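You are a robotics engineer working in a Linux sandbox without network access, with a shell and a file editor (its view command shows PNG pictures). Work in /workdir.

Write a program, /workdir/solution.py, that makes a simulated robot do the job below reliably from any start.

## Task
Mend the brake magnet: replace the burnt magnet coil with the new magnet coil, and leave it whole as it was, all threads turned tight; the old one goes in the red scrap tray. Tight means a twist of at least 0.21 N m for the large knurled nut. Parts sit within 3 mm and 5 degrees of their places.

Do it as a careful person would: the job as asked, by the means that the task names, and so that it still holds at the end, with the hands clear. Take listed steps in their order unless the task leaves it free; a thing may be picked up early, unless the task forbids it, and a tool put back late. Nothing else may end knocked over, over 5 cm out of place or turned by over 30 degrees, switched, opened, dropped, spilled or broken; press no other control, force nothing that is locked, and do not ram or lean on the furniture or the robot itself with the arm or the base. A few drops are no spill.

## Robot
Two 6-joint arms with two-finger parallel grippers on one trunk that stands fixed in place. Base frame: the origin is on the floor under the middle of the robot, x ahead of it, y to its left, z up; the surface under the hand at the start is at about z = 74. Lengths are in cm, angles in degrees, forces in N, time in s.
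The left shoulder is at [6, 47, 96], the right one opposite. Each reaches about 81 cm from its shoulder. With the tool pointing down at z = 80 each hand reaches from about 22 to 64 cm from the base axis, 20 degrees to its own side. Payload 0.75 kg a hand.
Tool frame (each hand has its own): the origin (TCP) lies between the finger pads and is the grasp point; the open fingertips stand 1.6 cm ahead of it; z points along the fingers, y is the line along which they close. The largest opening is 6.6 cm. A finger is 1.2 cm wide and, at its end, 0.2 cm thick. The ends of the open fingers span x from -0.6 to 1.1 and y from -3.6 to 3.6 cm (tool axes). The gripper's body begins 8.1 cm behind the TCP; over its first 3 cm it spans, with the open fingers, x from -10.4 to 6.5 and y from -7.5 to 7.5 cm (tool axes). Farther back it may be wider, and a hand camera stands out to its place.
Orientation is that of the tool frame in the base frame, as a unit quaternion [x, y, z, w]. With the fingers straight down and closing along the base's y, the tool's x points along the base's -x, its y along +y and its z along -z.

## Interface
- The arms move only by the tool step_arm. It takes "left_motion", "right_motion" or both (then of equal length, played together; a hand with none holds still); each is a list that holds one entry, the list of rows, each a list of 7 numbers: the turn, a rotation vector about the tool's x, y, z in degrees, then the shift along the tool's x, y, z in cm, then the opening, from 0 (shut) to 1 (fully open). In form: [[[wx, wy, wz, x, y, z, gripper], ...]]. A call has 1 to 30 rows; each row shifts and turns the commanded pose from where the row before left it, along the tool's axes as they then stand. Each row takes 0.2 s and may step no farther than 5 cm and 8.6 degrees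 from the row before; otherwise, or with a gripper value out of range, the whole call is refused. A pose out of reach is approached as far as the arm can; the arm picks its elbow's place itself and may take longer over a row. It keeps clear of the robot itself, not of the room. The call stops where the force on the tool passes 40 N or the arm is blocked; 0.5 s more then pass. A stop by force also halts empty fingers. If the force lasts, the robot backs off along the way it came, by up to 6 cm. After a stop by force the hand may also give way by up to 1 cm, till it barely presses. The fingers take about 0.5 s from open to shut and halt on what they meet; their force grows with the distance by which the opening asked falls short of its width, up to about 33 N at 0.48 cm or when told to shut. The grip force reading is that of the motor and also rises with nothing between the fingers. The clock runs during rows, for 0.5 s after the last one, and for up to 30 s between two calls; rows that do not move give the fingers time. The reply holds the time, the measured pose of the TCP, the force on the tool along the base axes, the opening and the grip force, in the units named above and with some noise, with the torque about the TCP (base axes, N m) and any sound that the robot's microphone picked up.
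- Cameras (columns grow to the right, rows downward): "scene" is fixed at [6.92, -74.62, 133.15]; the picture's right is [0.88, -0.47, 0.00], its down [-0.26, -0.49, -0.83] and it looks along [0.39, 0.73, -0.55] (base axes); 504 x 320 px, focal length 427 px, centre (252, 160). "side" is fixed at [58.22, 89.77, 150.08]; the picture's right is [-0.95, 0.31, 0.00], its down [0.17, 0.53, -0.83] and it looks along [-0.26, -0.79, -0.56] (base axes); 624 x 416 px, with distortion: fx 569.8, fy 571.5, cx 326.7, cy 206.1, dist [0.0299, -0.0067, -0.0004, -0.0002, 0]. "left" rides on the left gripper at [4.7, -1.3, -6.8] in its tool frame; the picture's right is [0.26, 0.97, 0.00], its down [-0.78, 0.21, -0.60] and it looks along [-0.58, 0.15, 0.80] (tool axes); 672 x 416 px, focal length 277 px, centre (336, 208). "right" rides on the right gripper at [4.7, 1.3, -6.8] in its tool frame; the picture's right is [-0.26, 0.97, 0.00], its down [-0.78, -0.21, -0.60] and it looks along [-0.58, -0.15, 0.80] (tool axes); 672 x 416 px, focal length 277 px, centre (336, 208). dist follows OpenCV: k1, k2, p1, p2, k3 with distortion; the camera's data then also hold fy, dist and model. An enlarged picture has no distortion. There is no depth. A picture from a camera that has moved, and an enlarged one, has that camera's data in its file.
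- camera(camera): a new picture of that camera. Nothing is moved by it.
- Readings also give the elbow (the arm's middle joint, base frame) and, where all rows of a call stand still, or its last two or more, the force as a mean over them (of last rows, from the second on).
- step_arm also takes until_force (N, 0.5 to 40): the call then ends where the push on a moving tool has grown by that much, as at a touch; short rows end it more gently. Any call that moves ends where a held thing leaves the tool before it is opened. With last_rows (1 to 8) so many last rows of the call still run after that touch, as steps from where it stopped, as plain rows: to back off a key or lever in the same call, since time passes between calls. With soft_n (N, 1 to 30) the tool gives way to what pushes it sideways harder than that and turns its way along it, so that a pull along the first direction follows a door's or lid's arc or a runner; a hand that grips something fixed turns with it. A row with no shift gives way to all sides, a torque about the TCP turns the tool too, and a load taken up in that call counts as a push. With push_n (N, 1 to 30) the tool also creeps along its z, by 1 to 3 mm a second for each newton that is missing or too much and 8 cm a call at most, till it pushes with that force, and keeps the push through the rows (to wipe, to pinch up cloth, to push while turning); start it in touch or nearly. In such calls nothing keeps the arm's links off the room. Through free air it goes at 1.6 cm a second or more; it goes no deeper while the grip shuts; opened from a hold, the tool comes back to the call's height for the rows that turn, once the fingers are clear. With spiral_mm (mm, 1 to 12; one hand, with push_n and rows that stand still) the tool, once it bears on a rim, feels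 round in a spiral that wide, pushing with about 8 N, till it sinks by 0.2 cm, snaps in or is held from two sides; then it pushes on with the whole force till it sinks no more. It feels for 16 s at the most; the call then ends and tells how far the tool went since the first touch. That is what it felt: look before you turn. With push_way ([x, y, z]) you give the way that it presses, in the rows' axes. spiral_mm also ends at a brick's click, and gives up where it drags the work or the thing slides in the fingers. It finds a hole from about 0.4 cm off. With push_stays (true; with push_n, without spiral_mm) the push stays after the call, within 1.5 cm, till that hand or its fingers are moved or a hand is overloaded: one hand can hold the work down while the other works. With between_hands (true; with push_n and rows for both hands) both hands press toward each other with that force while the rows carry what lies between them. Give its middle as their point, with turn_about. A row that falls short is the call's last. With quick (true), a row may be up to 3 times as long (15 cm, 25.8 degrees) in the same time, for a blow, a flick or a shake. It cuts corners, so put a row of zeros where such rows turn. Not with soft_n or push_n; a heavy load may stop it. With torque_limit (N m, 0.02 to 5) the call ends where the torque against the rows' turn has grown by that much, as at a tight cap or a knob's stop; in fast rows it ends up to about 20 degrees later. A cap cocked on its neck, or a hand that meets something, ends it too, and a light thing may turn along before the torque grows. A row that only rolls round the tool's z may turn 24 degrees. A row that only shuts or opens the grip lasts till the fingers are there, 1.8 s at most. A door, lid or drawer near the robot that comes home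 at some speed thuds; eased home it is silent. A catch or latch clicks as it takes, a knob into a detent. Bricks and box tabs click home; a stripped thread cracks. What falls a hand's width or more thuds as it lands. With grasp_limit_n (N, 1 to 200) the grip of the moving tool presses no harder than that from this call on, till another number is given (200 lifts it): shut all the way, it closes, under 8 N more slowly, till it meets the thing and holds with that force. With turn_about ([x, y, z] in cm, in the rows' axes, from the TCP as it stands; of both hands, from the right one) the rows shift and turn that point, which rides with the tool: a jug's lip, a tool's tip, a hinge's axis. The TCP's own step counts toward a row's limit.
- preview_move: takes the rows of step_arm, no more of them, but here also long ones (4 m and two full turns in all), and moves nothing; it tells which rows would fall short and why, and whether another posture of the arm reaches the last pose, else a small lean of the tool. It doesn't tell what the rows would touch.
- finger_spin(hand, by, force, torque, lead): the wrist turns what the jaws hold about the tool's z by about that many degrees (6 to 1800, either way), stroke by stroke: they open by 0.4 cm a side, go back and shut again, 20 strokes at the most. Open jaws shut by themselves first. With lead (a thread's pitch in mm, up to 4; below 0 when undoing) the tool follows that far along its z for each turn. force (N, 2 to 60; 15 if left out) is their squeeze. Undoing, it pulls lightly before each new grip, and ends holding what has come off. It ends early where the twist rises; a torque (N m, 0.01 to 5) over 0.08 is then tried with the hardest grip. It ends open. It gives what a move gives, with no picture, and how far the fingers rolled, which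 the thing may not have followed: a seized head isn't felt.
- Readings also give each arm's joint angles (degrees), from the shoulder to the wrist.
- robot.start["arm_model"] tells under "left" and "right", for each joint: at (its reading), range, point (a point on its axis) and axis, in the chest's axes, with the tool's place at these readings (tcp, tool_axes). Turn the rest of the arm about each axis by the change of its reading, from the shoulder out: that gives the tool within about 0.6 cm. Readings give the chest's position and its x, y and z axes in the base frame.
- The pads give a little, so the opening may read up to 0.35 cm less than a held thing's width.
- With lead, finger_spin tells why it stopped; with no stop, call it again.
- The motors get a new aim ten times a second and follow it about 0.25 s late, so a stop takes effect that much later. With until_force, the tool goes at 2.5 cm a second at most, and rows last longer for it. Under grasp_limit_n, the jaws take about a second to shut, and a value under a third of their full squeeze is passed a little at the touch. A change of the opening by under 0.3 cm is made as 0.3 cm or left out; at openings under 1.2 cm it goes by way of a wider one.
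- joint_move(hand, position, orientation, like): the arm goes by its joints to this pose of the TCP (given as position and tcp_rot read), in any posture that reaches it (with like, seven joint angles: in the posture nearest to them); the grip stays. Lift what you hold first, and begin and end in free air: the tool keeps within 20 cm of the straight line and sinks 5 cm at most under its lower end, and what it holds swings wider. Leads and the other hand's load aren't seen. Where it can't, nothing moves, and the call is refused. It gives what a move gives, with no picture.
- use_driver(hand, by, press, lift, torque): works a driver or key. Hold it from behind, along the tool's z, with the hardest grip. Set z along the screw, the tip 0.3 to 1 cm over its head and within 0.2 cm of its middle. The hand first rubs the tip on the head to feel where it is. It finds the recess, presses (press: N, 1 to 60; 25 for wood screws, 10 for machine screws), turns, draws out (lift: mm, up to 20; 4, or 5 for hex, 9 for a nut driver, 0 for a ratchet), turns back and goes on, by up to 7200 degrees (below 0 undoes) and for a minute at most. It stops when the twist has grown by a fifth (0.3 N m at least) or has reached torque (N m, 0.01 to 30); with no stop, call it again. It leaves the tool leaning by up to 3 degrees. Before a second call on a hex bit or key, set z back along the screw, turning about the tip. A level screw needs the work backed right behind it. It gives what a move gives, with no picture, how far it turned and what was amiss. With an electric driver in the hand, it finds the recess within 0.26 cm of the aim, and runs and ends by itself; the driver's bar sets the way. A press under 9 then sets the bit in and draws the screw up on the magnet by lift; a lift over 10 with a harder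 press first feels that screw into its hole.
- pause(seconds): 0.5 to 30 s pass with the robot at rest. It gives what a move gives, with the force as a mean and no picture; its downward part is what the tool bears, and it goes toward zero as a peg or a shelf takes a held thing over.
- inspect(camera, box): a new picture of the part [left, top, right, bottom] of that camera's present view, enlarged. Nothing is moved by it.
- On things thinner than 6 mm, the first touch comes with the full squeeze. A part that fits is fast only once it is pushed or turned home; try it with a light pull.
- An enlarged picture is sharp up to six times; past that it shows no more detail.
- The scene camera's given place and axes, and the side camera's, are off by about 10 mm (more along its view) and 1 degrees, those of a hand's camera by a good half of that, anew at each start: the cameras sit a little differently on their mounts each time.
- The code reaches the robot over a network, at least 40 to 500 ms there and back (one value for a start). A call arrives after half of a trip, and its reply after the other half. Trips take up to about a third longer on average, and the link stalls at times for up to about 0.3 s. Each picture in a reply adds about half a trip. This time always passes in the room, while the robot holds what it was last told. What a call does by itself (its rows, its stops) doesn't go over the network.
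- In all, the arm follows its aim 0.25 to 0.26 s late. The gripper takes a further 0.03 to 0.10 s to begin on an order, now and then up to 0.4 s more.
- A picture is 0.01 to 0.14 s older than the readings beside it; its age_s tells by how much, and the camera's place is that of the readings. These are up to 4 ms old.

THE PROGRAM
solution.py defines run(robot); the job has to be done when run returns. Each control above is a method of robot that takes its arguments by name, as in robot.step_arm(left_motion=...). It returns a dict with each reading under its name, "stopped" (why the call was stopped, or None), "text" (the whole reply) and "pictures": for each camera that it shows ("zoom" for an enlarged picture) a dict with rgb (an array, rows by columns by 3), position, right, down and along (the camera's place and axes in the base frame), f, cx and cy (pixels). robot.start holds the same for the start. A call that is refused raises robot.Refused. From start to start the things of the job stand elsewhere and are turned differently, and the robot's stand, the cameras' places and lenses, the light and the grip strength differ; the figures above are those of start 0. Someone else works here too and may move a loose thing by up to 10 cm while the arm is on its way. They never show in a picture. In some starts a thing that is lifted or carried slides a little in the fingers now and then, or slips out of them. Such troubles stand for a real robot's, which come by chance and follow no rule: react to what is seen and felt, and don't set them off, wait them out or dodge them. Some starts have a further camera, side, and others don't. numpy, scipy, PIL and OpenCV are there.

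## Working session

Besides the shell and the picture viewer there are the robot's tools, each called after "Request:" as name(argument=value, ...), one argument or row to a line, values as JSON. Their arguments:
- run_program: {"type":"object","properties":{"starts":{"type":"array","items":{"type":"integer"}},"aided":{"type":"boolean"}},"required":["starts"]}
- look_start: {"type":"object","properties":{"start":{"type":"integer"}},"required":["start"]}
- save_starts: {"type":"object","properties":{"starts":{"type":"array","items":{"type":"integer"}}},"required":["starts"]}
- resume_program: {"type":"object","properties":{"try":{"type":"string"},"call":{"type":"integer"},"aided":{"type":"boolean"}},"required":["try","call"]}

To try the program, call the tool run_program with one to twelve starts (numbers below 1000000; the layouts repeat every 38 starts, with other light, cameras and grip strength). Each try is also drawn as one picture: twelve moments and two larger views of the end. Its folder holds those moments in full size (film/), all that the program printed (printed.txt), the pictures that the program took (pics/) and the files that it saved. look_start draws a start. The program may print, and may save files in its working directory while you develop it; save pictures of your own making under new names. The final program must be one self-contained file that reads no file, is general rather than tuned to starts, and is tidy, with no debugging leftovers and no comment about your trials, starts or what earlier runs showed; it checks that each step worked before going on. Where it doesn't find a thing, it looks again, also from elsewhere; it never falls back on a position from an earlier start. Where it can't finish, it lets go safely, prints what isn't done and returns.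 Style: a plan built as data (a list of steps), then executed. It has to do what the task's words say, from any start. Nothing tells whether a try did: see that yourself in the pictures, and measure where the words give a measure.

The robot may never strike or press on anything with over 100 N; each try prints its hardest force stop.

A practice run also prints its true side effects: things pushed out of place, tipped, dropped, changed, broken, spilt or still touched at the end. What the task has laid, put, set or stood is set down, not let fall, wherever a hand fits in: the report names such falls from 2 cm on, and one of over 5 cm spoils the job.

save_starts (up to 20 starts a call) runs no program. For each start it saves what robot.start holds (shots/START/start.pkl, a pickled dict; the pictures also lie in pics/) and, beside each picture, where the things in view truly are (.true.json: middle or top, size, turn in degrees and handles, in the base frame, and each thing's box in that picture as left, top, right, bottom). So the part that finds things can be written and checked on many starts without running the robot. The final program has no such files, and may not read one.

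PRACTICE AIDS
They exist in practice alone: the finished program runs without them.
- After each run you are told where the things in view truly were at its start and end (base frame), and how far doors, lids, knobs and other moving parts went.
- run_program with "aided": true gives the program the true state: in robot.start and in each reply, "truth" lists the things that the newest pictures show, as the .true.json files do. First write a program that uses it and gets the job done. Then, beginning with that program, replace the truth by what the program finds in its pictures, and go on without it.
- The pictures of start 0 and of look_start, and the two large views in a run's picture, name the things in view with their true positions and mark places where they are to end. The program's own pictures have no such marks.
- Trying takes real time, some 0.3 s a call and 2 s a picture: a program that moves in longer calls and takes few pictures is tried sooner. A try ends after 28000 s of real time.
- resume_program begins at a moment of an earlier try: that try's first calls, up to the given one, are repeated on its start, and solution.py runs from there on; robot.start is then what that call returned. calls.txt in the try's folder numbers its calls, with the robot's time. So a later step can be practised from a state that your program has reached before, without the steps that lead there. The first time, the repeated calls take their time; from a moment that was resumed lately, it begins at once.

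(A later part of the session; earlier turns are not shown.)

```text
truly, at the end (base frame, cm): brake magnet frame middle [43.9, 8.0, 78.7], turned -114.0 degrees; new magnet coil middle [43.8, 8.0, 78.7], turned -99.0 degrees; yoke plate middle [45.3, 7.3, 81.8], turned -114.0 degrees; large knurled nut middle [43.9, 8.0, 83.4], turned 164.0 degrees; burnt magnet coil middle [49.9, 31.8, 76.9], turned -81.0 degrees; scrap top [49.5, 32.0, 74.4], turned -90.0 degrees; red scrap tray middle [49.5, 32.0, 75.5], turned -90.0 degrees
, 78.7] -114.0 0
208@494 check_seat m0.81/0.81/106 [ 0.01 -0.   -0.08] [-1.92 -0.6  -0.  ] T[43.9, 8.0, 83.4] 164.0 0
Done: screw the nut on tight
Done: take the hands clear
                                                                                                                                                                                                                                                                                                                                                                                                                                                                                                                                                                                                                                                                                                                                                                                                                                                                                                                                                                                                                                                                                                                                                                                                                                                                                                                                                                                                                                                                                                                                                                                                                                                                                                                                                 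                                                                                                                                                                                                                                                                                                                                                                                                                                                                                                                                       
205@491 twist_borne 0.45 seated 8.45 w 2.98 twists [-0.01  0.   -0.12  0.01 -0.03  0.01  0.19  0.12  0.37  0.3   0.48  0.45]

start 180: the program ran to its end; ended at 469 s after 235 calls; force stops 0; side effects: none; picture: runs/044_start180/film.png
truly, at the start (base frame, cm): brake magnet frame middle [50.7, 10.4, 78.7], turned -53.0 degrees; new magnet coil middle [56.4, -26.8, 76.5], turned 100.0 degrees; yoke plate middle [51.9, 11.3, 81.8], turned -53.0 degrees; large knurled nut middle [50.7, 10.4, 83.4], turned -53.0 degrees; burnt magnet coil middle [50.7, 10.4, 78.7], turned -53.0 degrees; scrap top [49.5, 32.0, 74.4], turned -90.0 degrees; leaflet middle [71.8, -1.4, 87.3], turned -94.0 degrees; red scrap tray middle [49.5, 32.0, 75.5], turned -90.0 degrees
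truly, at the end (base frame, cm): brake magnet frame middle [50.7, 10.4, 78.7], turned -53.0 degrees; new magnet coil middle [50.7, 10.3, 78.7], turned -148.0 degrees; yoke plate middle [51.9, 11.2, 81.8], turned -53.0 degrees; large knurled nut middle [50.7, 10.4, 83.4], turned -126.0 degrees; burnt magnet coil middle [49.9, 31.9, 76.9], turned -80.0 degrees; scrap top [49.5, 32.0, 74.4], turned -90.0 degrees; red scrap tray middle [49.5, 32.0, 75.5], turned -90.0 degrees
 78.7] -53.0 0
234@465 check_seat m0.88/0.88/106 [ 0.04  0.1   0.12] [-0.92  0.28  0.  ] T[50.7, 10.4, 83.4] -126.0 0
Done: screw the nut on tight
Done: take the hands clear
                                                                                                                                                                                                                                                                                                                                                                                                                                                                                                                                                                                                                                                                                                                                                                                                                                                                                                                                                                                                                                                                                                                                                                                                                                                                                                                                                                                                                                                                                                                                                                                                                                                                                                                                                                                                                  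                                                                                                                                                                                                                                                                                                                                                                                                                                                                      
231@462 twist_borne 0.42 seated 8.45 w 2.98 twists [-0.01  0.01  0.2   0.17  0.   -0.01  0.18  0.14  0.32  0.29  0.48  0.42]

start 181: the program ran to its end; ended at 608 s after 239 calls; force stops 0; side effects: none; picture: runs/044_start181/film.png
truly, at the start (base frame, cm): brake magnet frame middle [38.1, 7.5, 78.7], turned -42.0 degrees; new magnet coil middle [54.8, -27.7, 76.5], turned -84.0 degrees; yoke plate middle [39.2, 8.7, 81.8], turned -42.0 degrees; large knurled nut middle [38.1, 7.5, 83.4], turned -42.0 degrees; burnt magnet coil middle [38.1, 7.5, 78.7], turned -42.0 degrees; scrap top [44.5, 27.0, 74.4], turned -90.0 degrees; leaflet middle [64.5, 4.8, 87.3], turned -84.0 degrees; red scrap tray middle [44.5, 27.0, 75.5], turned -90.0 degrees
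truly, at the end (base frame, cm): brake magnet frame middle [38.1, 7.5, 78.7], turned -42.0 degrees; new magnet coil middle [38.2, 7.5, 78.7], turned -72.0 degrees; yoke plate middle [39.2, 8.7, 81.8], turned -42.0 degrees; large knurled nut middle [38.1, 7.5, 83.4], turned 9.0 degrees; burnt magnet coil middle [44.7, 27.4, 76.9], turned 10.0 degrees; scrap top [44.6, 27.2, 74.4], turned -90.0 degrees; red scrap tray middle [44.6, 27.2, 75.5], turned -90.0 degrees
.01  0.04] [-0.47  0.28  0.  ] T[38.1, 7.5, 83.4] 9.0 0
Done: screw the nut on tight
Done: take the hands clear
                                                                                                                                                                                                                                                                                                                                                                                                                                                                                                                                                                                                                                                                                                                                                                                                                                                                                                                                                                                                                                                                                                                                                                                                                                                                                                                                                                                                                                                                                                                                                                                                                                                                                                                                                                                                                                                                                         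                                                                                                                                                                                                                                                                                                                                                                                               
Trying again: row 4 (left hand): the held thing left the tool
235@599 twist_borne 0.50 seated 8.45 w 2.97 twists [-0.02  0.06  0.13  0.08  0.2   0.17  0.39  0.29  0.45  0.31  0.51  0.5 ]

start 182: the program ran to its end; ended at 503 s after 241 calls; force stops 0; side effects: none; picture: runs/044_start182/film.png
truly, at the start (base frame, cm): brake magnet frame middle [43.1, -10.7, 78.7], turned -126.0 degrees; new magnet coil middle [57.2, -17.6, 76.5], turned 34.0 degrees; yoke plate middle [44.3, -11.6, 81.8], turned -126.0 degrees; large knurled nut middle [43.1, -10.7, 83.4], turned -126.0 degrees; burnt magnet coil middle [43.1, -10.7, 78.7], turned -126.0 degrees; scrap top [49.5, 17.0, 74.4], turned -90.0 degrees; red scrap tray middle [49.5, 17.0, 75.5], turned -90.0 degrees
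truly, at the end (base frame, cm): brake magnet frame middle [43.1, -10.7, 78.7], turned -126.0 degrees; new magnet coil middle [43.1, -10.6, 78.7], turned -24.0 degrees; yoke plate middle [44.3, -11.6, 81.8], turned -127.0 degrees; large knurled nut middle [43.1, -10.7, 83.4], turned 160.0 degrees; burnt magnet coil middle [49.6, 17.0, 76.9], turned -23.0 degrees; scrap top [49.5, 17.0, 74.4], turned -90.0 degrees; red scrap tray middle [49.5, 17.0, 75.5], turned -90.0 degrees
screw the nut on tight
Done: take the hands clear
                                                                                                                                                                                                                                                                                                                                                                                                                                                                                                                                                                                                                                                                                                                                                                                                                                                                                                                                                                                                                                                                                                                                                                                                                                                                                                                                                                                                                                                                                                                                                                                                                                                                                                                                                                                                                                                                                                                                          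                                                                                                                                                                                                                                                                                                                                              
227@480 twist_borne 0.31 seated 8.45 w 3.0 twists [ 0.26  0.21  0.37  0.31  0.31  0.29  0.22  0.2   0.07  0.01  0.12  0.12]
237@496 twist_borne 0.53 seated 8.41 w 3.03 twists [ 0.12  0.12  0.01 -0.04 -0.01 -0.28 -0.01 -0.03  0.06  0.05  0.58  0.52]

start 183: the program ran to its end; ended at 501 s after 234 calls; force stops 0; side effects: none; picture: runs/044_start183/film.png
truly, at the start (base frame, cm): brake magnet frame middle [37.5, -10.5, 78.7], turned -88.0 degrees; new magnet coil middle [35.5, -35.3, 76.5], turned -151.0 degrees; yoke plate middle [39.0, -10.4, 81.8], turned -88.0 degrees; large knurled nut middle [37.5, -10.5, 83.4], turned -88.0 degrees; burnt magnet coil middle [37.5, -10.5, 78.7], turned -88.0 degrees; scrap top [34.5, 22.0, 74.4], turned -90.0 degrees; leaflet middle [56.8, -17.1, 87.3], turned -90.0 degrees; red scrap tray middle [34.5, 22.0, 75.5], turned -90.0 degrees; magnet wire reel middle [58.5, -51.0, 79.8], turned 0.0 degrees
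truly, at the end (base frame, cm): brake magnet frame middle [37.5, -10.5, 78.7], turned -88.0 degrees; new magnet coil middle [37.5, -10.5, 78.7], turned -155.0 degrees; yoke plate middle [39.0, -10.4, 81.8], turned -88.0 degrees; large knurled nut middle [37.5, -10.5, 83.4], turned 122.0 degrees; burnt magnet coil middle [34.5, 21.8, 76.9], turned -37.0 degrees; scrap top [34.5, 22.0, 74.4], turned -90.0 degrees; red scrap tray middle [34.5, 22.0, 75.5], turned -90.0 degrees; leaflet middle [56.8, -17.1, 87.3], turned -90.0 degrees; magnet wire reel middle [58.5, -51.0, 79.8], turned 0.0 degrees
w the nut on tight
Done: take the hands clear
                                                                                                                                                                                                                                                                                                                                                                                                                                                                                                                                                                                                                                                                                                                                                                                                                                                                                                                                                                                                                                                                                                                                                                                                                                                                                                                                                                                                                                                                                                                                                                                                                                                                                                                                                                                                                    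                                                                                                                                                                                                                                                                                                                                                                                                                                                                    
Trying again: row 30 (right hand): the held thing left the tool
Trying again: row 11 (right hand): the held thing left the tool
230@494 twist_borne 0.52 seated 8.45 w 2.98 twists [ 0.06  0.03 -0.01 -0.17  0.03 -0.01  0.02  0.01  0.46  0.36  0.53  0.52]

start 184: the program ran to its end; ended at 487 s after 216 calls; force stops 0; side effects: none; picture: runs/044_start184/film.png
truly, at the start (base frame, cm): brake magnet frame middle [33.7, 6.5, 78.7], turned -49.0 degrees; new magnet coil middle [35.9, -12.8, 76.5], turned 97.0 degrees; yoke plate middle [34.9, 7.6, 81.8], turned -49.0 degrees; large knurled nut middle [33.7, 6.5, 83.4], turned -49.0 degrees; burnt magnet coil middle [33.7, 6.5, 78.7], turned -49.0 degrees; scrap top [39.5, 32.0, 74.4], turned -90.0 degrees; red scrap tray middle [39.5, 32.0, 75.5], turned -90.0 degrees; leaflet middle [53.8, 1.4, 87.3], turned -89.0 degrees; tied wire hank middle [62.6, 49.0, 74.6], turned -110.0 degrees
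truly, at the end (base frame, cm): brake magnet frame middle [33.7, 6.5, 78.7], turned -49.0 degrees; new magnet coil middle [33.7, 6.5, 78.7], turned 73.0 degrees; yoke plate middle [34.8, 7.5, 81.8], turned -48.0 degrees; large knurled nut middle [33.7, 6.5, 83.4], turned 81.0 degrees; burnt magnet coil middle [39.5, 31.9, 76.9], turned 35.0 degrees; scrap top [39.5, 32.0, 74.4], turned -90.0 degrees; red scrap tray middle [39.5, 32.0, 75.5], turned -90.0 degrees
05 [ 0.03  0.06  0.15] [-0.48  0.71 -0.  ] T[33.7, 6.5, 83.4] 81.0 0
Done: screw the nut on tight
Done: take the hands clear
                                                                                                                                                                                                                                                                                                                                                                                                                                                                                                                                                                                                                                                                                                                                                                                                                                                                                                                                                                                                                                                                                                                                                                                                                                                                                                                                                                                                                                                                                                                                                                                                                                                                                                                                                                                                                                                                            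                                                                                                                                                                                                                                                                                                                                                                                                            
Trying again: the yoke plate is not where it was
212@480 twist_borne 0.40 seated 8.45 w 2.98 twists [-0.01 -0.01 -0.2   0.08  0.05  0.04  0.25  0.21  0.33  0.28  0.44  0.39]

start 185: the program ran to its end; ended at 483 s after 208 calls; force stops 0; side effects: none; picture: runs/044_start185/film.png
truly, at the start (base frame, cm): brake magnet frame middle [35.4, 1.3, 78.7], turned -62.0 degrees; new magnet coil middle [37.0, -30.1, 76.5], turned 32.0 degrees; yoke plate middle [36.7, 2.0, 81.8], turned -62.0 degrees; large knurled nut middle [35.4, 1.3, 83.4], turned -62.0 degrees; burnt magnet coil middle [35.4, 1.3, 78.7], turned -62.0 degrees; scrap top [39.5, 22.0, 74.4], turned -90.0 degrees; red scrap tray middle [39.5, 22.0, 75.5], turned -90.0 degrees; leaflet middle [57.4, -13.1, 87.3], turned -83.0 degrees
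truly, at the end (base frame, cm): brake magnet frame middle [35.3, 1.3, 78.7], turned -61.0 degrees; new magnet coil middle [35.4, 1.3, 78.7], turned 55.0 degrees; yoke plate middle [36.7, 1.9, 81.8], turned -61.0 degrees; large knurled nut middle [35.3, 1.3, 83.4], turned -134.0 degrees; burnt magnet coil middle [39.7, 22.0, 76.9], turned -96.0 degrees; scrap top [39.5, 22.0, 74.4], turned -90.0 degrees; red scrap tray middle [39.5, 22.0, 75.5], turned -90.0 degrees; leaflet middle [57.4, -13.1, 87.3], turned -83.0 degrees
, 78.7] -61.0 0
207@478 check_seat m0.88/0.88/105 [ 0.01  0.04  0.09] [ 0.16 -0.3  -0.  ] T[35.3, 1.3, 83.4] -134.0 0
Done: screw the nut on tight
Done: take the hands clear
                                                                                                                                                                                                                                                                                                                                                                                                                                                                                                                                                                                                                                                                                                                                                                                                                                                                                                                                                                                                                                                                                                                                                                                                                                                                                                                                                                                                                                                                                                                                                                                                                                                                                                                                                              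                                                                                                                                                                                                                                                                                                                                                                                                                                                                                                                          
204@475 twist_borne 0.38 seated 8.45 w 2.98 twists [ 0.    0.02  0.07  0.08  0.17  0.15  0.3   0.21  0.34  0.3   0.44  0.38]

start 186: the program ran to its end; ended at 748 s after 298 calls; force stops 0; side effects: none; picture: runs/044_start186/film.png
truly, at the start (base frame, cm): brake magnet frame middle [39.2, -13.5, 78.7], turned -89.0 degrees; new magnet coil middle [50.5, -12.5, 76.5], turned -146.0 degrees; yoke plate middle [40.8, -13.5, 81.8], turned -89.0 degrees; large knurled nut middle [39.2, -13.5, 83.4], turned -89.0 degrees; burnt magnet coil middle [39.2, -13.5, 78.7], turned -89.0 degrees; scrap top [44.5, 12.0, 74.4], turned -90.0 degrees; red scrap tray middle [44.5, 12.0, 75.5], turned -90.0 degrees; leaflet middle [68.1, -9.6, 87.3], turned -90.0 degrees
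truly, at the end (base frame, cm): brake magnet frame middle [39.2, -13.5, 78.7], turned -89.0 degrees; new magnet coil middle [39.2, -13.5, 78.7], turned -163.0 degrees; yoke plate middle [40.7, -13.4, 81.8], turned -89.0 degrees; large knurled nut middle [39.2, -13.5, 83.4], turned 128.0 degrees; burnt magnet coil middle [44.4, 11.8, 76.9], turned -36.0 degrees; scrap top [44.5, 12.0, 74.4], turned -90.0 degrees; red scrap tray middle [44.5, 12.0, 75.5], turned -90.0 degrees
crew the nut on tight
Done: take the hands clear
                                                                                                                                                                                                                                                                                                                                                                                                                                                                                                                                                                                                                                                                                                                                                                                                                                                                                                                                                                                                                                                                                                                                                                                                                                                                                                                                                                                                                                                                                                                                                                                                                                                                                                                                                                                                                                                                                                                                            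                                                                                                                                                                                                                                                                                                                                            
Trying again: row 4 (right hand): the held thing left the tool
Trying again: row 4 (right hand): the held thing left the tool
294@739 twist_borne 0.37 seated 8.45 w 3.1 twists [-0.03 -0.02 -0.21 -0.04 -0.01  0.05  0.   -0.04  0.33  0.25  0.46  0.36]

start 187: the program ran to its end; ended at 483 s after 244 calls; force stops 0; side effects: none; picture: runs/044_start187/film.png
truly, at the start (base frame, cm): brake magnet frame middle [47.1, -4.1, 78.7], turned -128.0 degrees; new magnet coil middle [53.6, -32.0, 76.5], turned -70.0 degrees; yoke plate middle [48.3, -5.1, 81.8], turned -128.0 degrees; large knurled nut middle [47.1, -4.1, 83.4], turned -128.0 degrees; burnt magnet coil middle [47.1, -4.1, 78.7], turned -128.0 degrees; scrap top [49.5, 17.0, 74.4], turned -90.0 degrees; red scrap tray middle [49.5, 17.0, 75.5], turned -90.0 degrees
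truly, at the end (base frame, cm): brake magnet frame middle [47.1, -4.1, 78.7], turned -128.0 degrees; new magnet coil middle [47.1, -4.2, 78.7], turned -68.0 degrees; yoke plate middle [48.3, -5.1, 81.8], turned -128.0 degrees; large knurled nut middle [47.1, -4.1, 83.4], turned -180.0 degrees; burnt magnet coil middle [49.5, 16.8, 76.9], turned -9.0 degrees; scrap top [49.5, 17.0, 74.4], turned -90.0 degrees; red scrap tray middle [49.5, 17.0, 75.5], turned -90.0 degrees
                                                                                                                                                                                                                                                                                                                                                                                                                                                                                                                                                                                                                                                                                                                                                                                                                                                                                                                                                                                                                                                                                                                                                                                                                                                                                                                                                                                                                                                                                                                                                                                                                                                                                                                                                                                                                                                                                                                                                                                                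                                                                                                                                                                                                                                                                      
Trying again: row 6 (left hand): the held thing left the tool
240@475 twist_borne 0.40 seated 8.45 w 3.0 twists [-0.01 -0.04  0.16  0.14  0.22  0.15  0.3   0.28  0.39  0.32  0.48  0.39]
   [241 step_arm t=476.5]  ['right hand out of reach, approached as far as the arm can: row 1 (row 1: the arm is stretched; short
```

```bash
cd /workdir && grep -v "^ *$" runs/044_start186/printed.txt | grep -n -E "next_leg|spot|Trying|Done|nudge|!!" | cut -c1-170 | head -50
```

```text
1:13@25 spot magnet frame r True m0.66/0.66/912 [ 38.97 -12.4   74.  ] y3.5 t0 T[39.2, -13.5, 78.7] -89.0 0
2:13@25 spot magnet frame r True m0.74/0.74/488 [ 38.93 -11.79  74.  ] y3.0 t0 T[39.2, -13.5, 78.7] -89.0 0
3:13@25 spot magnet frame l True m0.73/0.73/865 [ 38.45 -13.52  74.  ] y3.2 t0 T[39.2, -13.5, 78.7] -89.0 0
4:13@25 spot magnet frame l True m0.83/0.83/942 [ 40.36 -13.3   74.  ] y4.7 t0 T[39.2, -13.5, 78.7] -89.0 0
5:13@25 spot magnet frame r True m0.81/0.81/926 [ 39.16 -11.91  74.  ] y5.3 t0 T[39.2, -13.5, 78.7] -89.0 0
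6:13@25 spot magnet frame r True m0.65/0.65/912 [ 38.79 -12.08  74.  ] y4.9 t0 T[39.2, -13.5, 78.7] -89.0 0
7:16@56 spot magnet frame r True m0.75/0.75/786 [ 39.13 -12.18  74.  ] y4.2 t0 T[39.2, -13.5, 78.7] -89.0 0
8:16@56 spot scrap tray l True m0.77/0.77/645 [ 42.65  12.71  75.5 ] y2.7 t0 T[44.5, 12.0, 75.5] -90.0 0
9:16@56 spot new coil l True m0.60/0.60/268 [ 50.54 -11.54  76.51] y0.0 t0 T[50.5, -12.5, 76.5] -146.0 0
10:Done: look over the bench
11:16@56 next_leg ===== knurled nut > bench right pinch 0 lean -0 turn 45 efforts 0.0 0.1 tilt 0 [ 41.5 -29. ]
19:Done: take off the nut
20:55@186 next_leg ===== yoke plate > bench right pinch 0 lean -0 turn 0 efforts 0.7 0.0 tilt 0 [ 51.5 -36. ]
26:Done: take off the yoke plate
27:69@214 next_leg ===== burnt coil > bench right pinch 0 lean -0 turn 25 efforts 0.3 0.0 tilt 0 [ 30.5   1. ]
33:83@243 next_leg ===== burnt coil > scrap tray left pinch 0 lean -0 turn -120 efforts 0.0 0.0 tilt 0 
41:Done: put the burnt coil in the scrap tray
42:103@285 next_leg ===== new coil > magnet frame right pinch 0 lean -7 turn 45 efforts 6.2 0.8 tilt 0 
59:Done: fit the new coil
60:130@336 next_leg ===== yoke plate > magnet frame right pinch 0 lean -0 turn 0 efforts 0.0 0.7 tilt 0 
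75:Done: refit the yoke plate
76:159@389 next_leg ===== knurled nut > magnet frame right pinch 0 lean -0 turn 0 efforts 0.1 0.0 tilt 0 
80:Trying again: stopped in row 4 (right hand): the held thing left the tool
81:174@418 spot knurled nut r True m0.72/0.72/173 [ 43.76 -25.08  74.71] y177.6 t180 STRAY False T[43.3, -26.0, 75.0] 68.0 180
82:174@418 next_leg ===== knurled nut > bench right pinch 2 lean 142 turn -90 efforts 30.7 50.6 tilt 102 [ 39.5 -29.5]
87:191@462 spot knurled nut r True m0.85/0.85/123 [ 41.11 -29.37  75.6 ] y162.7 t55 STRAY False T[40.7, -30.6, 75.4] -162.0 56
88:191@462 next_leg ===== knurled nut > bench right pinch 0 lean 38 turn 180 efforts 3.1 5.5 tilt 0 [ 39.5 -29.5]
94:205@501 next_leg ===== knurled nut > magnet frame right pinch 0 lean -0 turn 0 efforts 0.0 0.0 tilt 0 
98:Trying again: stopped in row 4 (right hand): the held thing left the tool
99:219@525 spot knurled nut r False m0.51/0.51/127 at [ 39.  -27.5  75.3] T[38.6, -28.6, 75.4] -125.0 61
100:220@525 spot knurled nut r False m0.00/0.00/0 at [ 39.29 -12.34  83.71] T[38.6, -28.6, 75.4] -125.0 61
101:221@525 spot knurled nut r False m0.00/0.00/0 at [ 67.  -19.5  75.3] T[38.6, -28.6, 75.4] -125.0 61
102:224@540 spot knurled nut r False m0.43/0.43/119 at [ 39.5 -27.5  75.3] T[38.6, -28.6, 75.4] -125.0 61
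103:225@540 spot knurled nut r False m0.00/0.00/0 at [ 39.29 -12.34  83.71] T[38.6, -28.6, 75.4] -125.0 61
104:226@540 spot knurled nut r False m0.00/0.00/0 at [ 39.5 -11.5  75.3] T[38.6, -28.6, 75.4] -125.0 61
105:227@540 spot knurled nut r False m0.00/0.00/0 at [ 65.59 -18.5   75.3 ] T[38.6, -28.6, 75.4] -125.0 61
106:230@563 spot knurled nut r True m0.55/0.55/121 [ 38.91 -27.27  75.6 ] y127.7 t55 STRAY False T[38.6, -28.6, 75.4] -125.0 61
107:230@563 next_leg ===== knurled nut > bench right pinch 0 lean 38 turn 180 efforts 3.7 5.5 tilt 0 [ 39.5 -29.5]
113:244@602 next_leg ===== knurled nut > magnet frame right pinch 0 lean -0 turn 0 efforts 0.0 0.0 tilt 0 
129:Done: screw the nut on tight
130:Done: take the hands clear
131:Trying again: row 4 (right hand): the held thing left the tool
132:Trying again: row 4 (right hand): the held thing left the tool
```

Request:
run_program(
  starts=[188,189,190,191,192,193,194,195,196,197,198,199],
  aided=true,
)

```text
start 188: the program ran to its end; ended at 490 s after 232 calls; force stops 0; side effects: none; picture: runs/045_start188/film.png
truly, at the start (base frame, cm): brake magnet frame middle [44.1, 6.7, 78.7], turned -85.0 degrees; new magnet coil middle [58.0, -17.3, 76.5], turned -107.0 degrees; yoke plate middle [45.6, 6.9, 81.8], turned -85.0 degrees; large knurled nut middle [44.1, 6.7, 83.4], turned -85.0 degrees; burnt magnet coil middle [44.1, 6.7, 78.7], turned -85.0 degrees; scrap top [44.5, 37.0, 74.4], turned -90.0 degrees; red scrap tray middle [44.5, 37.0, 75.5], turned -90.0 degrees; leaflet middle [64.1, 10.6, 87.3], turned -91.0 degrees
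truly, at the end (base frame, cm): brake magnet frame middle [44.1, 6.7, 78.7], turned -85.0 degrees; new magnet coil middle [44.1, 6.7, 78.7], turned -67.0 degrees; yoke plate middle [45.6, 6.8, 81.8], turned -85.0 degrees; large knurled nut middle [44.1, 6.7, 83.4], turned -170.0 degrees; burnt magnet coil middle [45.2, 36.8, 76.9], turned -89.0 degrees; scrap top [44.5, 37.0, 74.4], turned -90.0 degrees; red scrap tray middle [44.5, 37.0, 75.5], turned -90.0 degrees
7  0.02] [-1.69  0.35 -0.  ] T[44.1, 6.7, 83.4] -170.0 0
Done: screw the nut on tight
Done: take the hands clear
                                                                                                                                                                                                                                                                                                                                                                                                                                                                                                                                                                                                                                                                                                                                                                                                                                                                                                                                                                                                                                                                                                                                                                                                                                                                                                                                                                                                                                                                                                                                                                                                                                                                                                                                                                                                                                                                                    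                                                                                                                                                                                                                                                                                                                                                                                                    
Trying again: row 7 (left hand): the held thing left the tool
228@482 twist_borne 0.36 seated 8.45 w 3.0 twists [ 0.03  0.    0.1   0.13  0.12  0.07  0.21  0.16  0.34  0.29  0.35  0.34]

start 189: the program ran to its end; ended at 459 s after 233 calls; force stops 0; side effects: none; picture: runs/045_start189/film.png
truly, at the start (base frame, cm): brake magnet frame middle [46.4, -4.2, 78.7], turned -133.0 degrees; new magnet coil middle [42.1, -18.9, 76.5], turned 102.0 degrees; yoke plate middle [47.5, -5.3, 81.8], turned -133.0 degrees; large knurled nut middle [46.4, -4.2, 83.4], turned -133.0 degrees; burnt magnet coil middle [46.4, -4.2, 78.7], turned -133.0 degrees; scrap top [49.5, 17.0, 74.4], turned -90.0 degrees; red scrap tray middle [49.5, 17.0, 75.5], turned -90.0 degrees; leaflet middle [69.2, -23.6, 87.3], turned -91.0 degrees
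truly, at the end (base frame, cm): brake magnet frame middle [46.4, -4.2, 78.7], turned -132.0 degrees; new magnet coil middle [46.4, -4.2, 78.7], turned 10.0 degrees; yoke plate middle [47.5, -5.2, 81.8], turned -133.0 degrees; large knurled nut middle [46.4, -4.2, 83.4], turned 152.0 degrees; burnt magnet coil middle [49.4, 16.7, 76.9], turned -23.0 degrees; scrap top [49.5, 17.0, 74.4], turned -90.0 degrees; red scrap tray middle [49.5, 17.0, 75.5], turned -90.0 degrees
 78.7] -132.0 0
232@455 check_seat m0.82/0.82/106 [ 0.02 -0.06  0.07] [ 1.83  1.08  0.  ] T[46.4, -4.2, 83.4] 152.0 0
Done: screw the nut on tight
Done: take the hands clear
                                                                                                                                                                                                                                                                                                                                                                                                                                                                                                                                                                                                                                                                                                                                                                                                                                                                                                                                                                                                                                                                                                                                                                                                                                                                                                                                                                                                                                                                                                                                                                                                                                                                                                                                                                                                                   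                                                                                                                                                                                                                                                                                                                                                                                                                                                                     
229@451 twist_borne 0.37 seated 8.45 w 2.98 twists [ 0.07 -0.02  0.02 -0.01 -0.04 -0.23  0.04  0.    0.32  0.26  0.45  0.37]

start 190: the program ran to its end; ended at 522 s after 215 calls; force stops 0; side effects: none; picture: runs/045_start190/film.png
truly, at the start (base frame, cm): brake magnet frame middle [36.7, -4.9, 78.7], turned -99.0 degrees; new magnet coil middle [35.1, -34.6, 76.5], turned 129.0 degrees; yoke plate middle [38.2, -5.2, 81.8], turned -99.0 degrees; large knurled nut middle [36.7, -4.9, 83.4], turned -99.0 degrees; burnt magnet coil middle [36.7, -4.9, 78.7], turned -99.0 degrees; scrap top [39.5, 17.0, 74.4], turned -90.0 degrees; leaflet middle [55.3, -17.5, 87.3], turned -90.0 degrees; red scrap tray middle [39.5, 17.0, 75.5], turned -90.0 degrees
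truly, at the end (base frame, cm): brake magnet frame middle [36.7, -4.9, 78.7], turned -99.0 degrees; new magnet coil middle [36.7, -4.9, 78.7], turned 99.0 degrees; yoke plate middle [38.2, -5.1, 81.8], turned -100.0 degrees; large knurled nut middle [36.7, -4.9, 83.4], turned -174.0 degrees; burnt magnet coil middle [39.5, 16.7, 76.9], turned -9.0 degrees; scrap top [39.5, 17.0, 74.4], turned -90.0 degrees; red scrap tray middle [39.5, 17.0, 75.5], turned -90.0 degrees; leaflet middle [55.3, -17.5, 87.3], turned -90.0 degrees
 78.7] -99.0 0
214@518 check_seat m0.92/0.92/105 [ 0.01 -0.06  0.09] [ 0.71  0.82 -0.  ] T[36.7, -4.9, 83.4] -174.0 0
Done: screw the nut on tight
Done: take the hands clear
                                                                                                                                                                                                                                                                                                                                                                                                                                                                                                                                                                                                                                                                                                                                                                                                                                                                                                                                                                                                                                                                                                                                                                                                                                                                                                                                                                                                                                                                                                                                                                                                                                                                                                                                                          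                                                                                                                                                                                                                                                                                                                                                                                                                                                                                                                              
211@514 twist_borne 0.37 seated 8.45 w 2.98 twists [-0.01 -0.05 -0.01 -0.02  0.04  0.01  0.2   0.12  0.34  0.28  0.44  0.37]

start 191: the program ran to its end; ended at 432 s after 220 calls; force stops 0; side effects: none; picture: runs/045_start191/film.png
truly, at the start (base frame, cm): brake magnet frame middle [39.7, -4.2, 78.7], turned -7.0 degrees; new magnet coil middle [44.8, -29.6, 76.5], turned -97.0 degrees; yoke plate middle [39.9, -2.6, 81.8], turned -7.0 degrees; large knurled nut middle [39.7, -4.2, 83.4], turned -7.0 degrees; burnt magnet coil middle [39.7, -4.2, 78.7], turned -7.0 degrees; scrap top [39.5, 22.0, 74.4], turned -90.0 degrees; red scrap tray middle [39.5, 22.0, 75.5], turned -90.0 degrees; leaflet middle [60.7, 3.6, 87.3], turned -87.0 degrees
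truly, at the end (base frame, cm): brake magnet frame middle [39.7, -4.2, 78.7], turned -7.0 degrees; new magnet coil middle [39.7, -4.1, 78.7], turned -70.0 degrees; yoke plate middle [39.9, -2.7, 81.8], turned -7.0 degrees; large knurled nut middle [39.7, -4.2, 83.4], turned -76.0 degrees; burnt magnet coil middle [39.5, 21.9, 76.9], turned -15.0 degrees; scrap top [39.5, 22.0, 74.4], turned -90.0 degrees; red scrap tray middle [39.5, 22.0, 75.5], turned -90.0 degrees
.2, 78.7] -7.0 0
219@428 check_seat m0.90/0.90/93 [ 0.01  0.08  0.1 ] [-0.41  0.33 -0.  ] T[39.7, -4.2, 83.4] -76.0 0
Done: screw the nut on tight
Done: take the hands clear
                                                                                                                                                                                                                                                                                                                                                                                                                                                                                                                                                                                                                                                                                                                                                                                                                                                                                                                                                                                                                                                                                                                                                                                                                                                                                                                                                                                                                                                                                                                                                                                                                                                                                                                                                                                                                      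                                                                                                                                                                                                                                                                                                                                                                                                                                                                  
216@425 twist_borne 0.38 seated 8.45 w 2.96 twists [ 0.31  0.23  0.28  0.19  0.14  0.14  0.16  0.13  0.32  0.31  0.43  0.37]

start 192: the program ran to its end; ended at 440 s after 214 calls; force stops 0; side effects: none; picture: runs/045_start192/film.png
truly, at the start (base frame, cm): brake magnet frame middle [34.7, -8.5, 78.7], turned -83.0 degrees; new magnet coil middle [37.5, -24.9, 76.5], turned 160.0 degrees; yoke plate middle [36.3, -8.3, 81.8], turned -83.0 degrees; large knurled nut middle [34.7, -8.5, 83.4], turned -83.0 degrees; burnt magnet coil middle [34.7, -8.5, 78.7], turned -83.0 degrees; scrap top [39.5, 27.0, 74.4], turned -90.0 degrees; magnet wire reel middle [63.5, -46.0, 79.8], turned 0.0 degrees; leaflet middle [59.7, -6.1, 87.3], turned -92.0 degrees; red scrap tray middle [39.5, 27.0, 75.5], turned -90.0 degrees
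truly, at the end (base frame, cm): brake magnet frame middle [34.7, -8.5, 78.7], turned -83.0 degrees; new magnet coil middle [34.8, -8.5, 78.7], turned 162.0 degrees; yoke plate middle [36.2, -8.3, 81.8], turned -83.0 degrees; large knurled nut middle [34.7, -8.5, 83.4], turned -126.0 degrees; burnt magnet coil middle [39.7, 26.9, 76.9], turned -22.0 degrees; scrap top [39.5, 27.0, 74.4], turned -90.0 degrees; red scrap tray middle [39.5, 27.0, 75.5], turned -90.0 degrees
0.05] [ 0.45 -0.3   0.  ] T[34.7, -8.5, 83.4] -126.0 0
Done: screw the nut on tight
Done: take the hands clear
                                                                                                                                                                                                                                                                                                                                                                                                                                                                                                                                                                                                                                                                                                                                                                                                                                                                                                                                                                                                                                                                                                                                                                                                                                                                                                                                                                                                                                                                                                                                                                                                                                                                                                                                                                                                                                                                                  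                                                                                                                                                                                                                                                                                                                                                                                                      
Trying again: row 4 (right hand): the held thing left the tool
210@433 twist_borne 0.52 seated 8.45 w 2.99 twists [ 0.04  0.01 -0.01 -0.45  0.02  0.05  0.02  0.    0.35  0.3   0.6   0.52]

start 193: the program ran to its end; ended at 445 s after 219 calls; force stops 0; side effects: none; picture: runs/045_start193/film.png
truly, at the start (base frame, cm): brake magnet frame middle [37.0, -9.5, 78.7], turned -83.0 degrees; new magnet coil middle [43.4, -26.6, 76.5], turned -94.0 degrees; yoke plate middle [38.5, -9.3, 81.8], turned -83.0 degrees; large knurled nut middle [37.0, -9.5, 83.4], turned -83.0 degrees; burnt magnet coil middle [37.0, -9.5, 78.7], turned -83.0 degrees; scrap top [39.5, 17.0, 74.4], turned -90.0 degrees; red scrap tray middle [39.5, 17.0, 75.5], turned -90.0 degrees; leaflet middle [58.8, -7.5, 87.3], turned -89.0 degrees
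truly, at the end (base frame, cm): brake magnet frame middle [37.0, -9.5, 78.7], turned -83.0 degrees; new magnet coil middle [36.9, -9.5, 78.7], turned -33.0 degrees; yoke plate middle [38.5, -9.3, 81.8], turned -82.0 degrees; large knurled nut middle [37.0, -9.5, 83.4], turned -165.0 degrees; burnt magnet coil middle [39.7, 17.0, 76.9], turned 48.0 degrees; scrap top [39.5, 17.0, 74.4], turned -90.0 degrees; red scrap tray middle [39.5, 17.0, 75.5], turned -90.0 degrees
[-0.03 -0.02  0.09] [ 0.29  0.13 -0.  ] T[37.0, -9.5, 83.4] -165.0 0
Done: screw the nut on tight
Done: take the hands clear
                                                                                                                                                                                                                                                                                                                                                                                                                                                                                                                                                                                                                                                                                                                                                                                                                                                                                                                                                                                                                                                                                                                                                                                                                                                                                                                                                                                                                                                                                                                                                                                                                                                                                                                                                                                                                                                                     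                                                                                                                                                                                                                                                                                                                                                                                                                   
Trying again: the burnt coil is not where it was
215@438 twist_borne 0.36 seated 8.45 w 2.99 twists [ 0.06  0.03 -0.03  0.04  0.04  0.02 -0.04  0.01  0.02  0.    0.38  0.36]

start 194: the program ran to its end; ended at 647 s after 237 calls; force stops 2, the hardest at 40 N; side effects: none; picture: runs/045_start194/film.png
truly, at the start (base frame, cm): brake magnet frame middle [51.8, 14.8, 78.7], turned -54.0 degrees; new magnet coil middle [49.2, -19.9, 76.5], turned 93.0 degrees; yoke plate middle [53.0, 15.7, 81.8], turned -54.0 degrees; large knurled nut middle [51.8, 14.8, 83.4], turned -54.0 degrees; burnt magnet coil middle [51.8, 14.8, 78.7], turned -54.0 degrees; scrap top [49.5, 37.0, 74.4], turned -90.0 degrees; red scrap tray middle [49.5, 37.0, 75.5], turned -90.0 degrees
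truly, at the end (base frame, cm): brake magnet frame middle [51.7, 14.9, 78.7], turned -55.0 degrees; new magnet coil middle [49.2, -19.9, 76.5], turned 93.0 degrees; yoke plate middle [52.9, 15.7, 81.8], turned -57.0 degrees; large knurled nut middle [46.2, 6.3, 75.0], turned 58.0 degrees; burnt magnet coil middle [51.7, 14.9, 78.7], turned -66.0 degrees; scrap top [49.5, 37.0, 74.4], turned -90.0 degrees; red scrap tray middle [49.5, 37.0, 75.5], turned -90.0 degrees
                                                                                                                                                                                                                                                                                                                                                                                                                                                                                                                                                                                                                                                                                                                                                                                                                                                                                                                                                                                                                                                                                                                                                                                                                                                                                                                                                                                                                                                                                                                                                                                                                                                                                                                                                                                                                                                                                                                                                                                                    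                                                                                                                                                                                                                      
Trying again: no hand gets at the knurled nut
Trying again: no hand gets at the knurled nut
Trying again: no hand gets at the knurled nut
Trying again: no hand gets at the knurled nut
Trying again: no hand gets at the knurled nut
Stopped: the knurled nut did not get to its place. Not done: take off the nut; take off the yoke plate; put the burnt coil in the

start 195: the program ran to its end; ended at 562 s after 251 calls; force stops 0; side effects: none; picture: runs/045_start195/film.png
truly, at the start (base frame, cm): brake magnet frame middle [44.2, 5.3, 78.7], turned -145.0 degrees; new magnet coil middle [43.9, -9.5, 76.5], turned 158.0 degrees; yoke plate middle [45.0, 4.0, 81.8], turned -145.0 degrees; large knurled nut middle [44.2, 5.3, 83.4], turned -145.0 degrees; burnt magnet coil middle [44.2, 5.3, 78.7], turned -145.0 degrees; scrap top [49.5, 27.0, 74.4], turned -90.0 degrees; red scrap tray middle [49.5, 27.0, 75.5], turned -90.0 degrees
truly, at the end (base frame, cm): brake magnet frame middle [44.2, 5.3, 78.7], turned -145.0 degrees; new magnet coil middle [44.2, 5.3, 78.7], turned 176.0 degrees; yoke plate middle [45.1, 4.0, 81.8], turned -146.0 degrees; large knurled nut middle [44.2, 5.3, 83.4], turned -156.0 degrees; burnt magnet coil middle [49.8, 26.9, 76.9], turned -120.0 degrees; scrap top [49.5, 27.0, 74.4], turned -90.0 degrees; red scrap tray middle [49.5, 27.0, 75.5], turned -90.0 degrees
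.0 0
Done: screw the nut on tight
Done: take the hands clear
                                                                                                                                                                                                                                                                                                                                                                                                                                                                                                                                                                                                                                                                                                                                                                                                                                                                                                                                                                                                                                                                                                                                                                                                                                                                                                                                                                                                                                                                                                                                                                                                                                                                                                                                                                                                                                                                                                                                                                                                                                                                                                                                                                                                                                                                                        
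Trying again: row 21 (left hand): the held thing left the tool
Trying again: the knurled nut is not where it was
247@554 twist_borne 0.47 seated 8.45 w 2.98 twists [ 0.   -0.03  0.06 -0.02  0.   -0.1   0.01 -0.02  0.33  0.3   0.52  0.48]

start 196: the program ran to its end; ended at 447 s after 225 calls; force stops 0; side effects: none; picture: runs/045_start196/film.png
truly, at the start (base frame, cm): brake magnet frame middle [38.0, -18.2, 78.7], turned -53.0 degrees; new magnet coil middle [52.9, -10.2, 76.5], turned 170.0 degrees; yoke plate middle [39.2, -17.3, 81.8], turned -53.0 degrees; large knurled nut middle [38.0, -18.2, 83.4], turned -53.0 degrees; burnt magnet coil middle [38.0, -18.2, 78.7], turned -53.0 degrees; scrap top [44.5, 22.0, 74.4], turned -90.0 degrees; red scrap tray middle [44.5, 22.0, 75.5], turned -90.0 degrees; leaflet middle [68.3, -5.0, 87.3], turned -90.0 degrees
truly, at the end (base frame, cm): brake magnet frame middle [38.0, -18.2, 78.7], turned -53.0 degrees; new magnet coil middle [37.9, -18.2, 78.7], turned 138.0 degrees; yoke plate middle [39.2, -17.2, 81.8], turned -54.0 degrees; large knurled nut middle [38.0, -18.2, 83.4], turned -145.0 degrees; burnt magnet coil middle [44.9, 21.8, 76.9], turned 0.0 degrees; scrap top [44.5, 22.0, 74.4], turned -90.0 degrees; red scrap tray middle [44.5, 22.0, 75.5], turned -90.0 degrees
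78.7] -53.0 0
224@444 check_seat m0.88/0.88/104 [-0.04 -0.01  0.07] [ 0.22 -0.36 -0.  ] T[38.0, -18.2, 83.4] -145.0 0
Done: screw the nut on tight
Done: take the hands clear
                                                                                                                                                                                                                                                                                                                                                                                                                                                                                                                                                                                                                                                                                                                                                                                                                                                                                                                                                                                                                                                                                                                                                                                                                                                                                                                                                                                                                                                                                                                                                                                                                                                                                                                                                                                                                                                                                                                                                                                                                                                                                                                                                                                                                                                                                        
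221@441 twist_borne 0.50 seated 8.45 w 2.98 twists [-0.01  0.04 -0.02  0.02 -0.02  0.05  0.27  0.22  0.44  0.32  0.52  0.5 ]

start 197: the program ran to its end; ended at 448 s after 215 calls; force stops 0; side effects: none; picture: runs/045_start197/film.png
truly, at the start (base frame, cm): brake magnet frame middle [43.0, -4.3, 78.7], turned -100.0 degrees; new magnet coil middle [36.6, -26.8, 76.5], turned 175.0 degrees; yoke plate middle [44.5, -4.6, 81.8], turned -100.0 degrees; large knurled nut middle [43.0, -4.3, 83.4], turned -100.0 degrees; burnt magnet coil middle [43.0, -4.3, 78.7], turned -100.0 degrees; scrap top [44.5, 22.0, 74.4], turned -90.0 degrees; red scrap tray middle [44.5, 22.0, 75.5], turned -90.0 degrees; leaflet middle [66.4, -8.7, 87.3], turned -87.0 degrees
truly, at the end (base frame, cm): brake magnet frame middle [43.0, -4.3, 78.7], turned -100.0 degrees; new magnet coil middle [43.0, -4.3, 78.7], turned 160.0 degrees; yoke plate middle [44.5, -4.6, 81.8], turned -100.0 degrees; large knurled nut middle [43.0, -4.3, 83.4], turned -169.0 degrees; burnt magnet coil middle [45.1, 22.6, 76.9], turned 7.0 degrees; scrap top [44.5, 22.0, 74.4], turned -90.0 degrees; red scrap tray middle [44.5, 22.0, 75.5], turned -90.0 degrees
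 78.7] -100.0 0
214@443 check_seat m0.90/0.90/105 [-0.02 -0.04  0.1 ] [ 0.04 -0.11 -0.  ] T[43.0, -4.3, 83.4] -169.0 0
Done: screw the nut on tight
Done: take the hands clear
                                                                                                                                                                                                                                                                                                                                                                                                                                                                                                                                                                                                                                                                                                                                                                                                                                                                                                                                                                                                                                                                                                                                                                                                                                                                                                                                                                                                                                                                                                                                                                                                                                                                                                                                                                                                                                                                                                                                                                                                                                                                                                                                                                                                                                                                                        
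211@440 twist_borne 0.38 seated 8.45 w 3.0 twists [-0.03 -0.03 -0.18  0.04  0.02 -0.01  0.02 -0.01  0.23  0.24  0.38  0.36]

start 198: the program ran to its end; ended at 459 s after 228 calls; force stops 0; side effects: none; picture: runs/045_start198/film.png
truly, at the start (base frame, cm): brake magnet frame middle [45.0, 4.5, 78.7], turned -109.0 degrees; new magnet coil middle [45.0, -18.1, 76.5], turned 114.0 degrees; yoke plate middle [46.4, 4.0, 81.8], turned -109.0 degrees; large knurled nut middle [45.0, 4.5, 83.4], turned -109.0 degrees; burnt magnet coil middle [45.0, 4.5, 78.7], turned -109.0 degrees; scrap top [44.5, 27.0, 74.4], turned -90.0 degrees; red scrap tray middle [44.5, 27.0, 75.5], turned -90.0 degrees; leaflet middle [65.6, -5.6, 87.3], turned -92.0 degrees
truly, at the end (base frame, cm): brake magnet frame middle [44.9, 4.5, 78.7], turned -110.0 degrees; new magnet coil middle [44.9, 4.4, 78.7], turned 124.0 degrees; yoke plate middle [46.3, 3.9, 81.8], turned -110.0 degrees; large knurled nut middle [44.9, 4.5, 83.4], turned 165.0 degrees; burnt magnet coil middle [44.5, 26.8, 76.9], turned -96.0 degrees; scrap top [44.5, 27.0, 74.4], turned -90.0 degrees; red scrap tray middle [44.5, 27.0, 75.5], turned -90.0 degrees
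  0.11] [-0.3  -0.23 -0.  ] T[44.9, 4.5, 83.4] 165.0 0
Done: screw the nut on tight
Done: take the hands clear
                                                                                                                                                                                                                                                                                                                                                                                                                                                                                                                                                                                                                                                                                                                                                                                                                                                                                                                                                                                                                                                                                                                                                                                                                                                                                                                                                                                                                                                                                                                                                                                                                                                                                                                                                                                                                                                                                                                                                                                                                                                                                                                                                                                                                                                                                        
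Trying again: row 13 (left hand): the held thing left the tool
224@452 twist_borne 0.38 seated 8.45 w 2.98 twists [-0.03  0.09 -0.01 -0.01  0.    0.01 -0.02  0.03  0.31  0.23  0.45  0.38]

start 199: the program ran to its end; ended at 564 s after 274 calls; force stops 0; side effects: none; picture: runs/045_start199/film.png
truly, at the start (base frame, cm): brake magnet frame middle [42.6, -3.1, 78.7], turned -62.0 degrees; new magnet coil middle [36.8, 14.3, 76.5], turned -33.0 degrees; yoke plate middle [44.0, -2.4, 81.8], turned -62.0 degrees; large knurled nut middle [42.6, -3.1, 83.4], turned -62.0 degrees; burnt magnet coil middle [42.6, -3.1, 78.7], turned -62.0 degrees; scrap top [39.5, 32.0, 74.4], turned -90.0 degrees; red scrap tray middle [39.5, 32.0, 75.5], turned -90.0 degrees; leaflet middle [62.7, 2.7, 87.3], turned -89.0 degrees
truly, at the end (base frame, cm): brake magnet frame middle [42.6, -3.1, 78.7], turned -62.0 degrees; new magnet coil middle [42.6, -3.1, 78.7], turned -83.0 degrees; yoke plate middle [44.0, -2.4, 81.8], turned -62.0 degrees; large knurled nut middle [42.6, -3.1, 83.4], turned -139.0 degrees; burnt magnet coil middle [39.7, 32.0, 76.9], turned 14.0 degrees; scrap top [39.5, 32.0, 74.4], turned -90.0 degrees; red scrap tray middle [39.5, 32.0, 75.5], turned -90.0 degrees
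crew the nut on tight
Done: take the hands clear
                                                                                                                                                                                                                                                                                                                                                                                                                                                                                                                                                                                                                                                                                                                                                                                                                                                                                                                                                                                                                                                                                                                                                                                                                                                                                                                                                                                                                                                                                                                                                                                                                                                                                                                                                                                                                                                                                                                                                                                                                                                                                                                                                                                                                                                                                        
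Trying again: row 28 (right hand): the held thing left the tool
Trying again: row 4 (left hand): the held thing left the tool
270@556 twist_borne 0.40 seated 8.45 w 3.0 twists [ 0.03  0.01  0.   -0.03  0.2   0.19  0.27  0.19  0.39  0.35  0.48  0.4 ]
```

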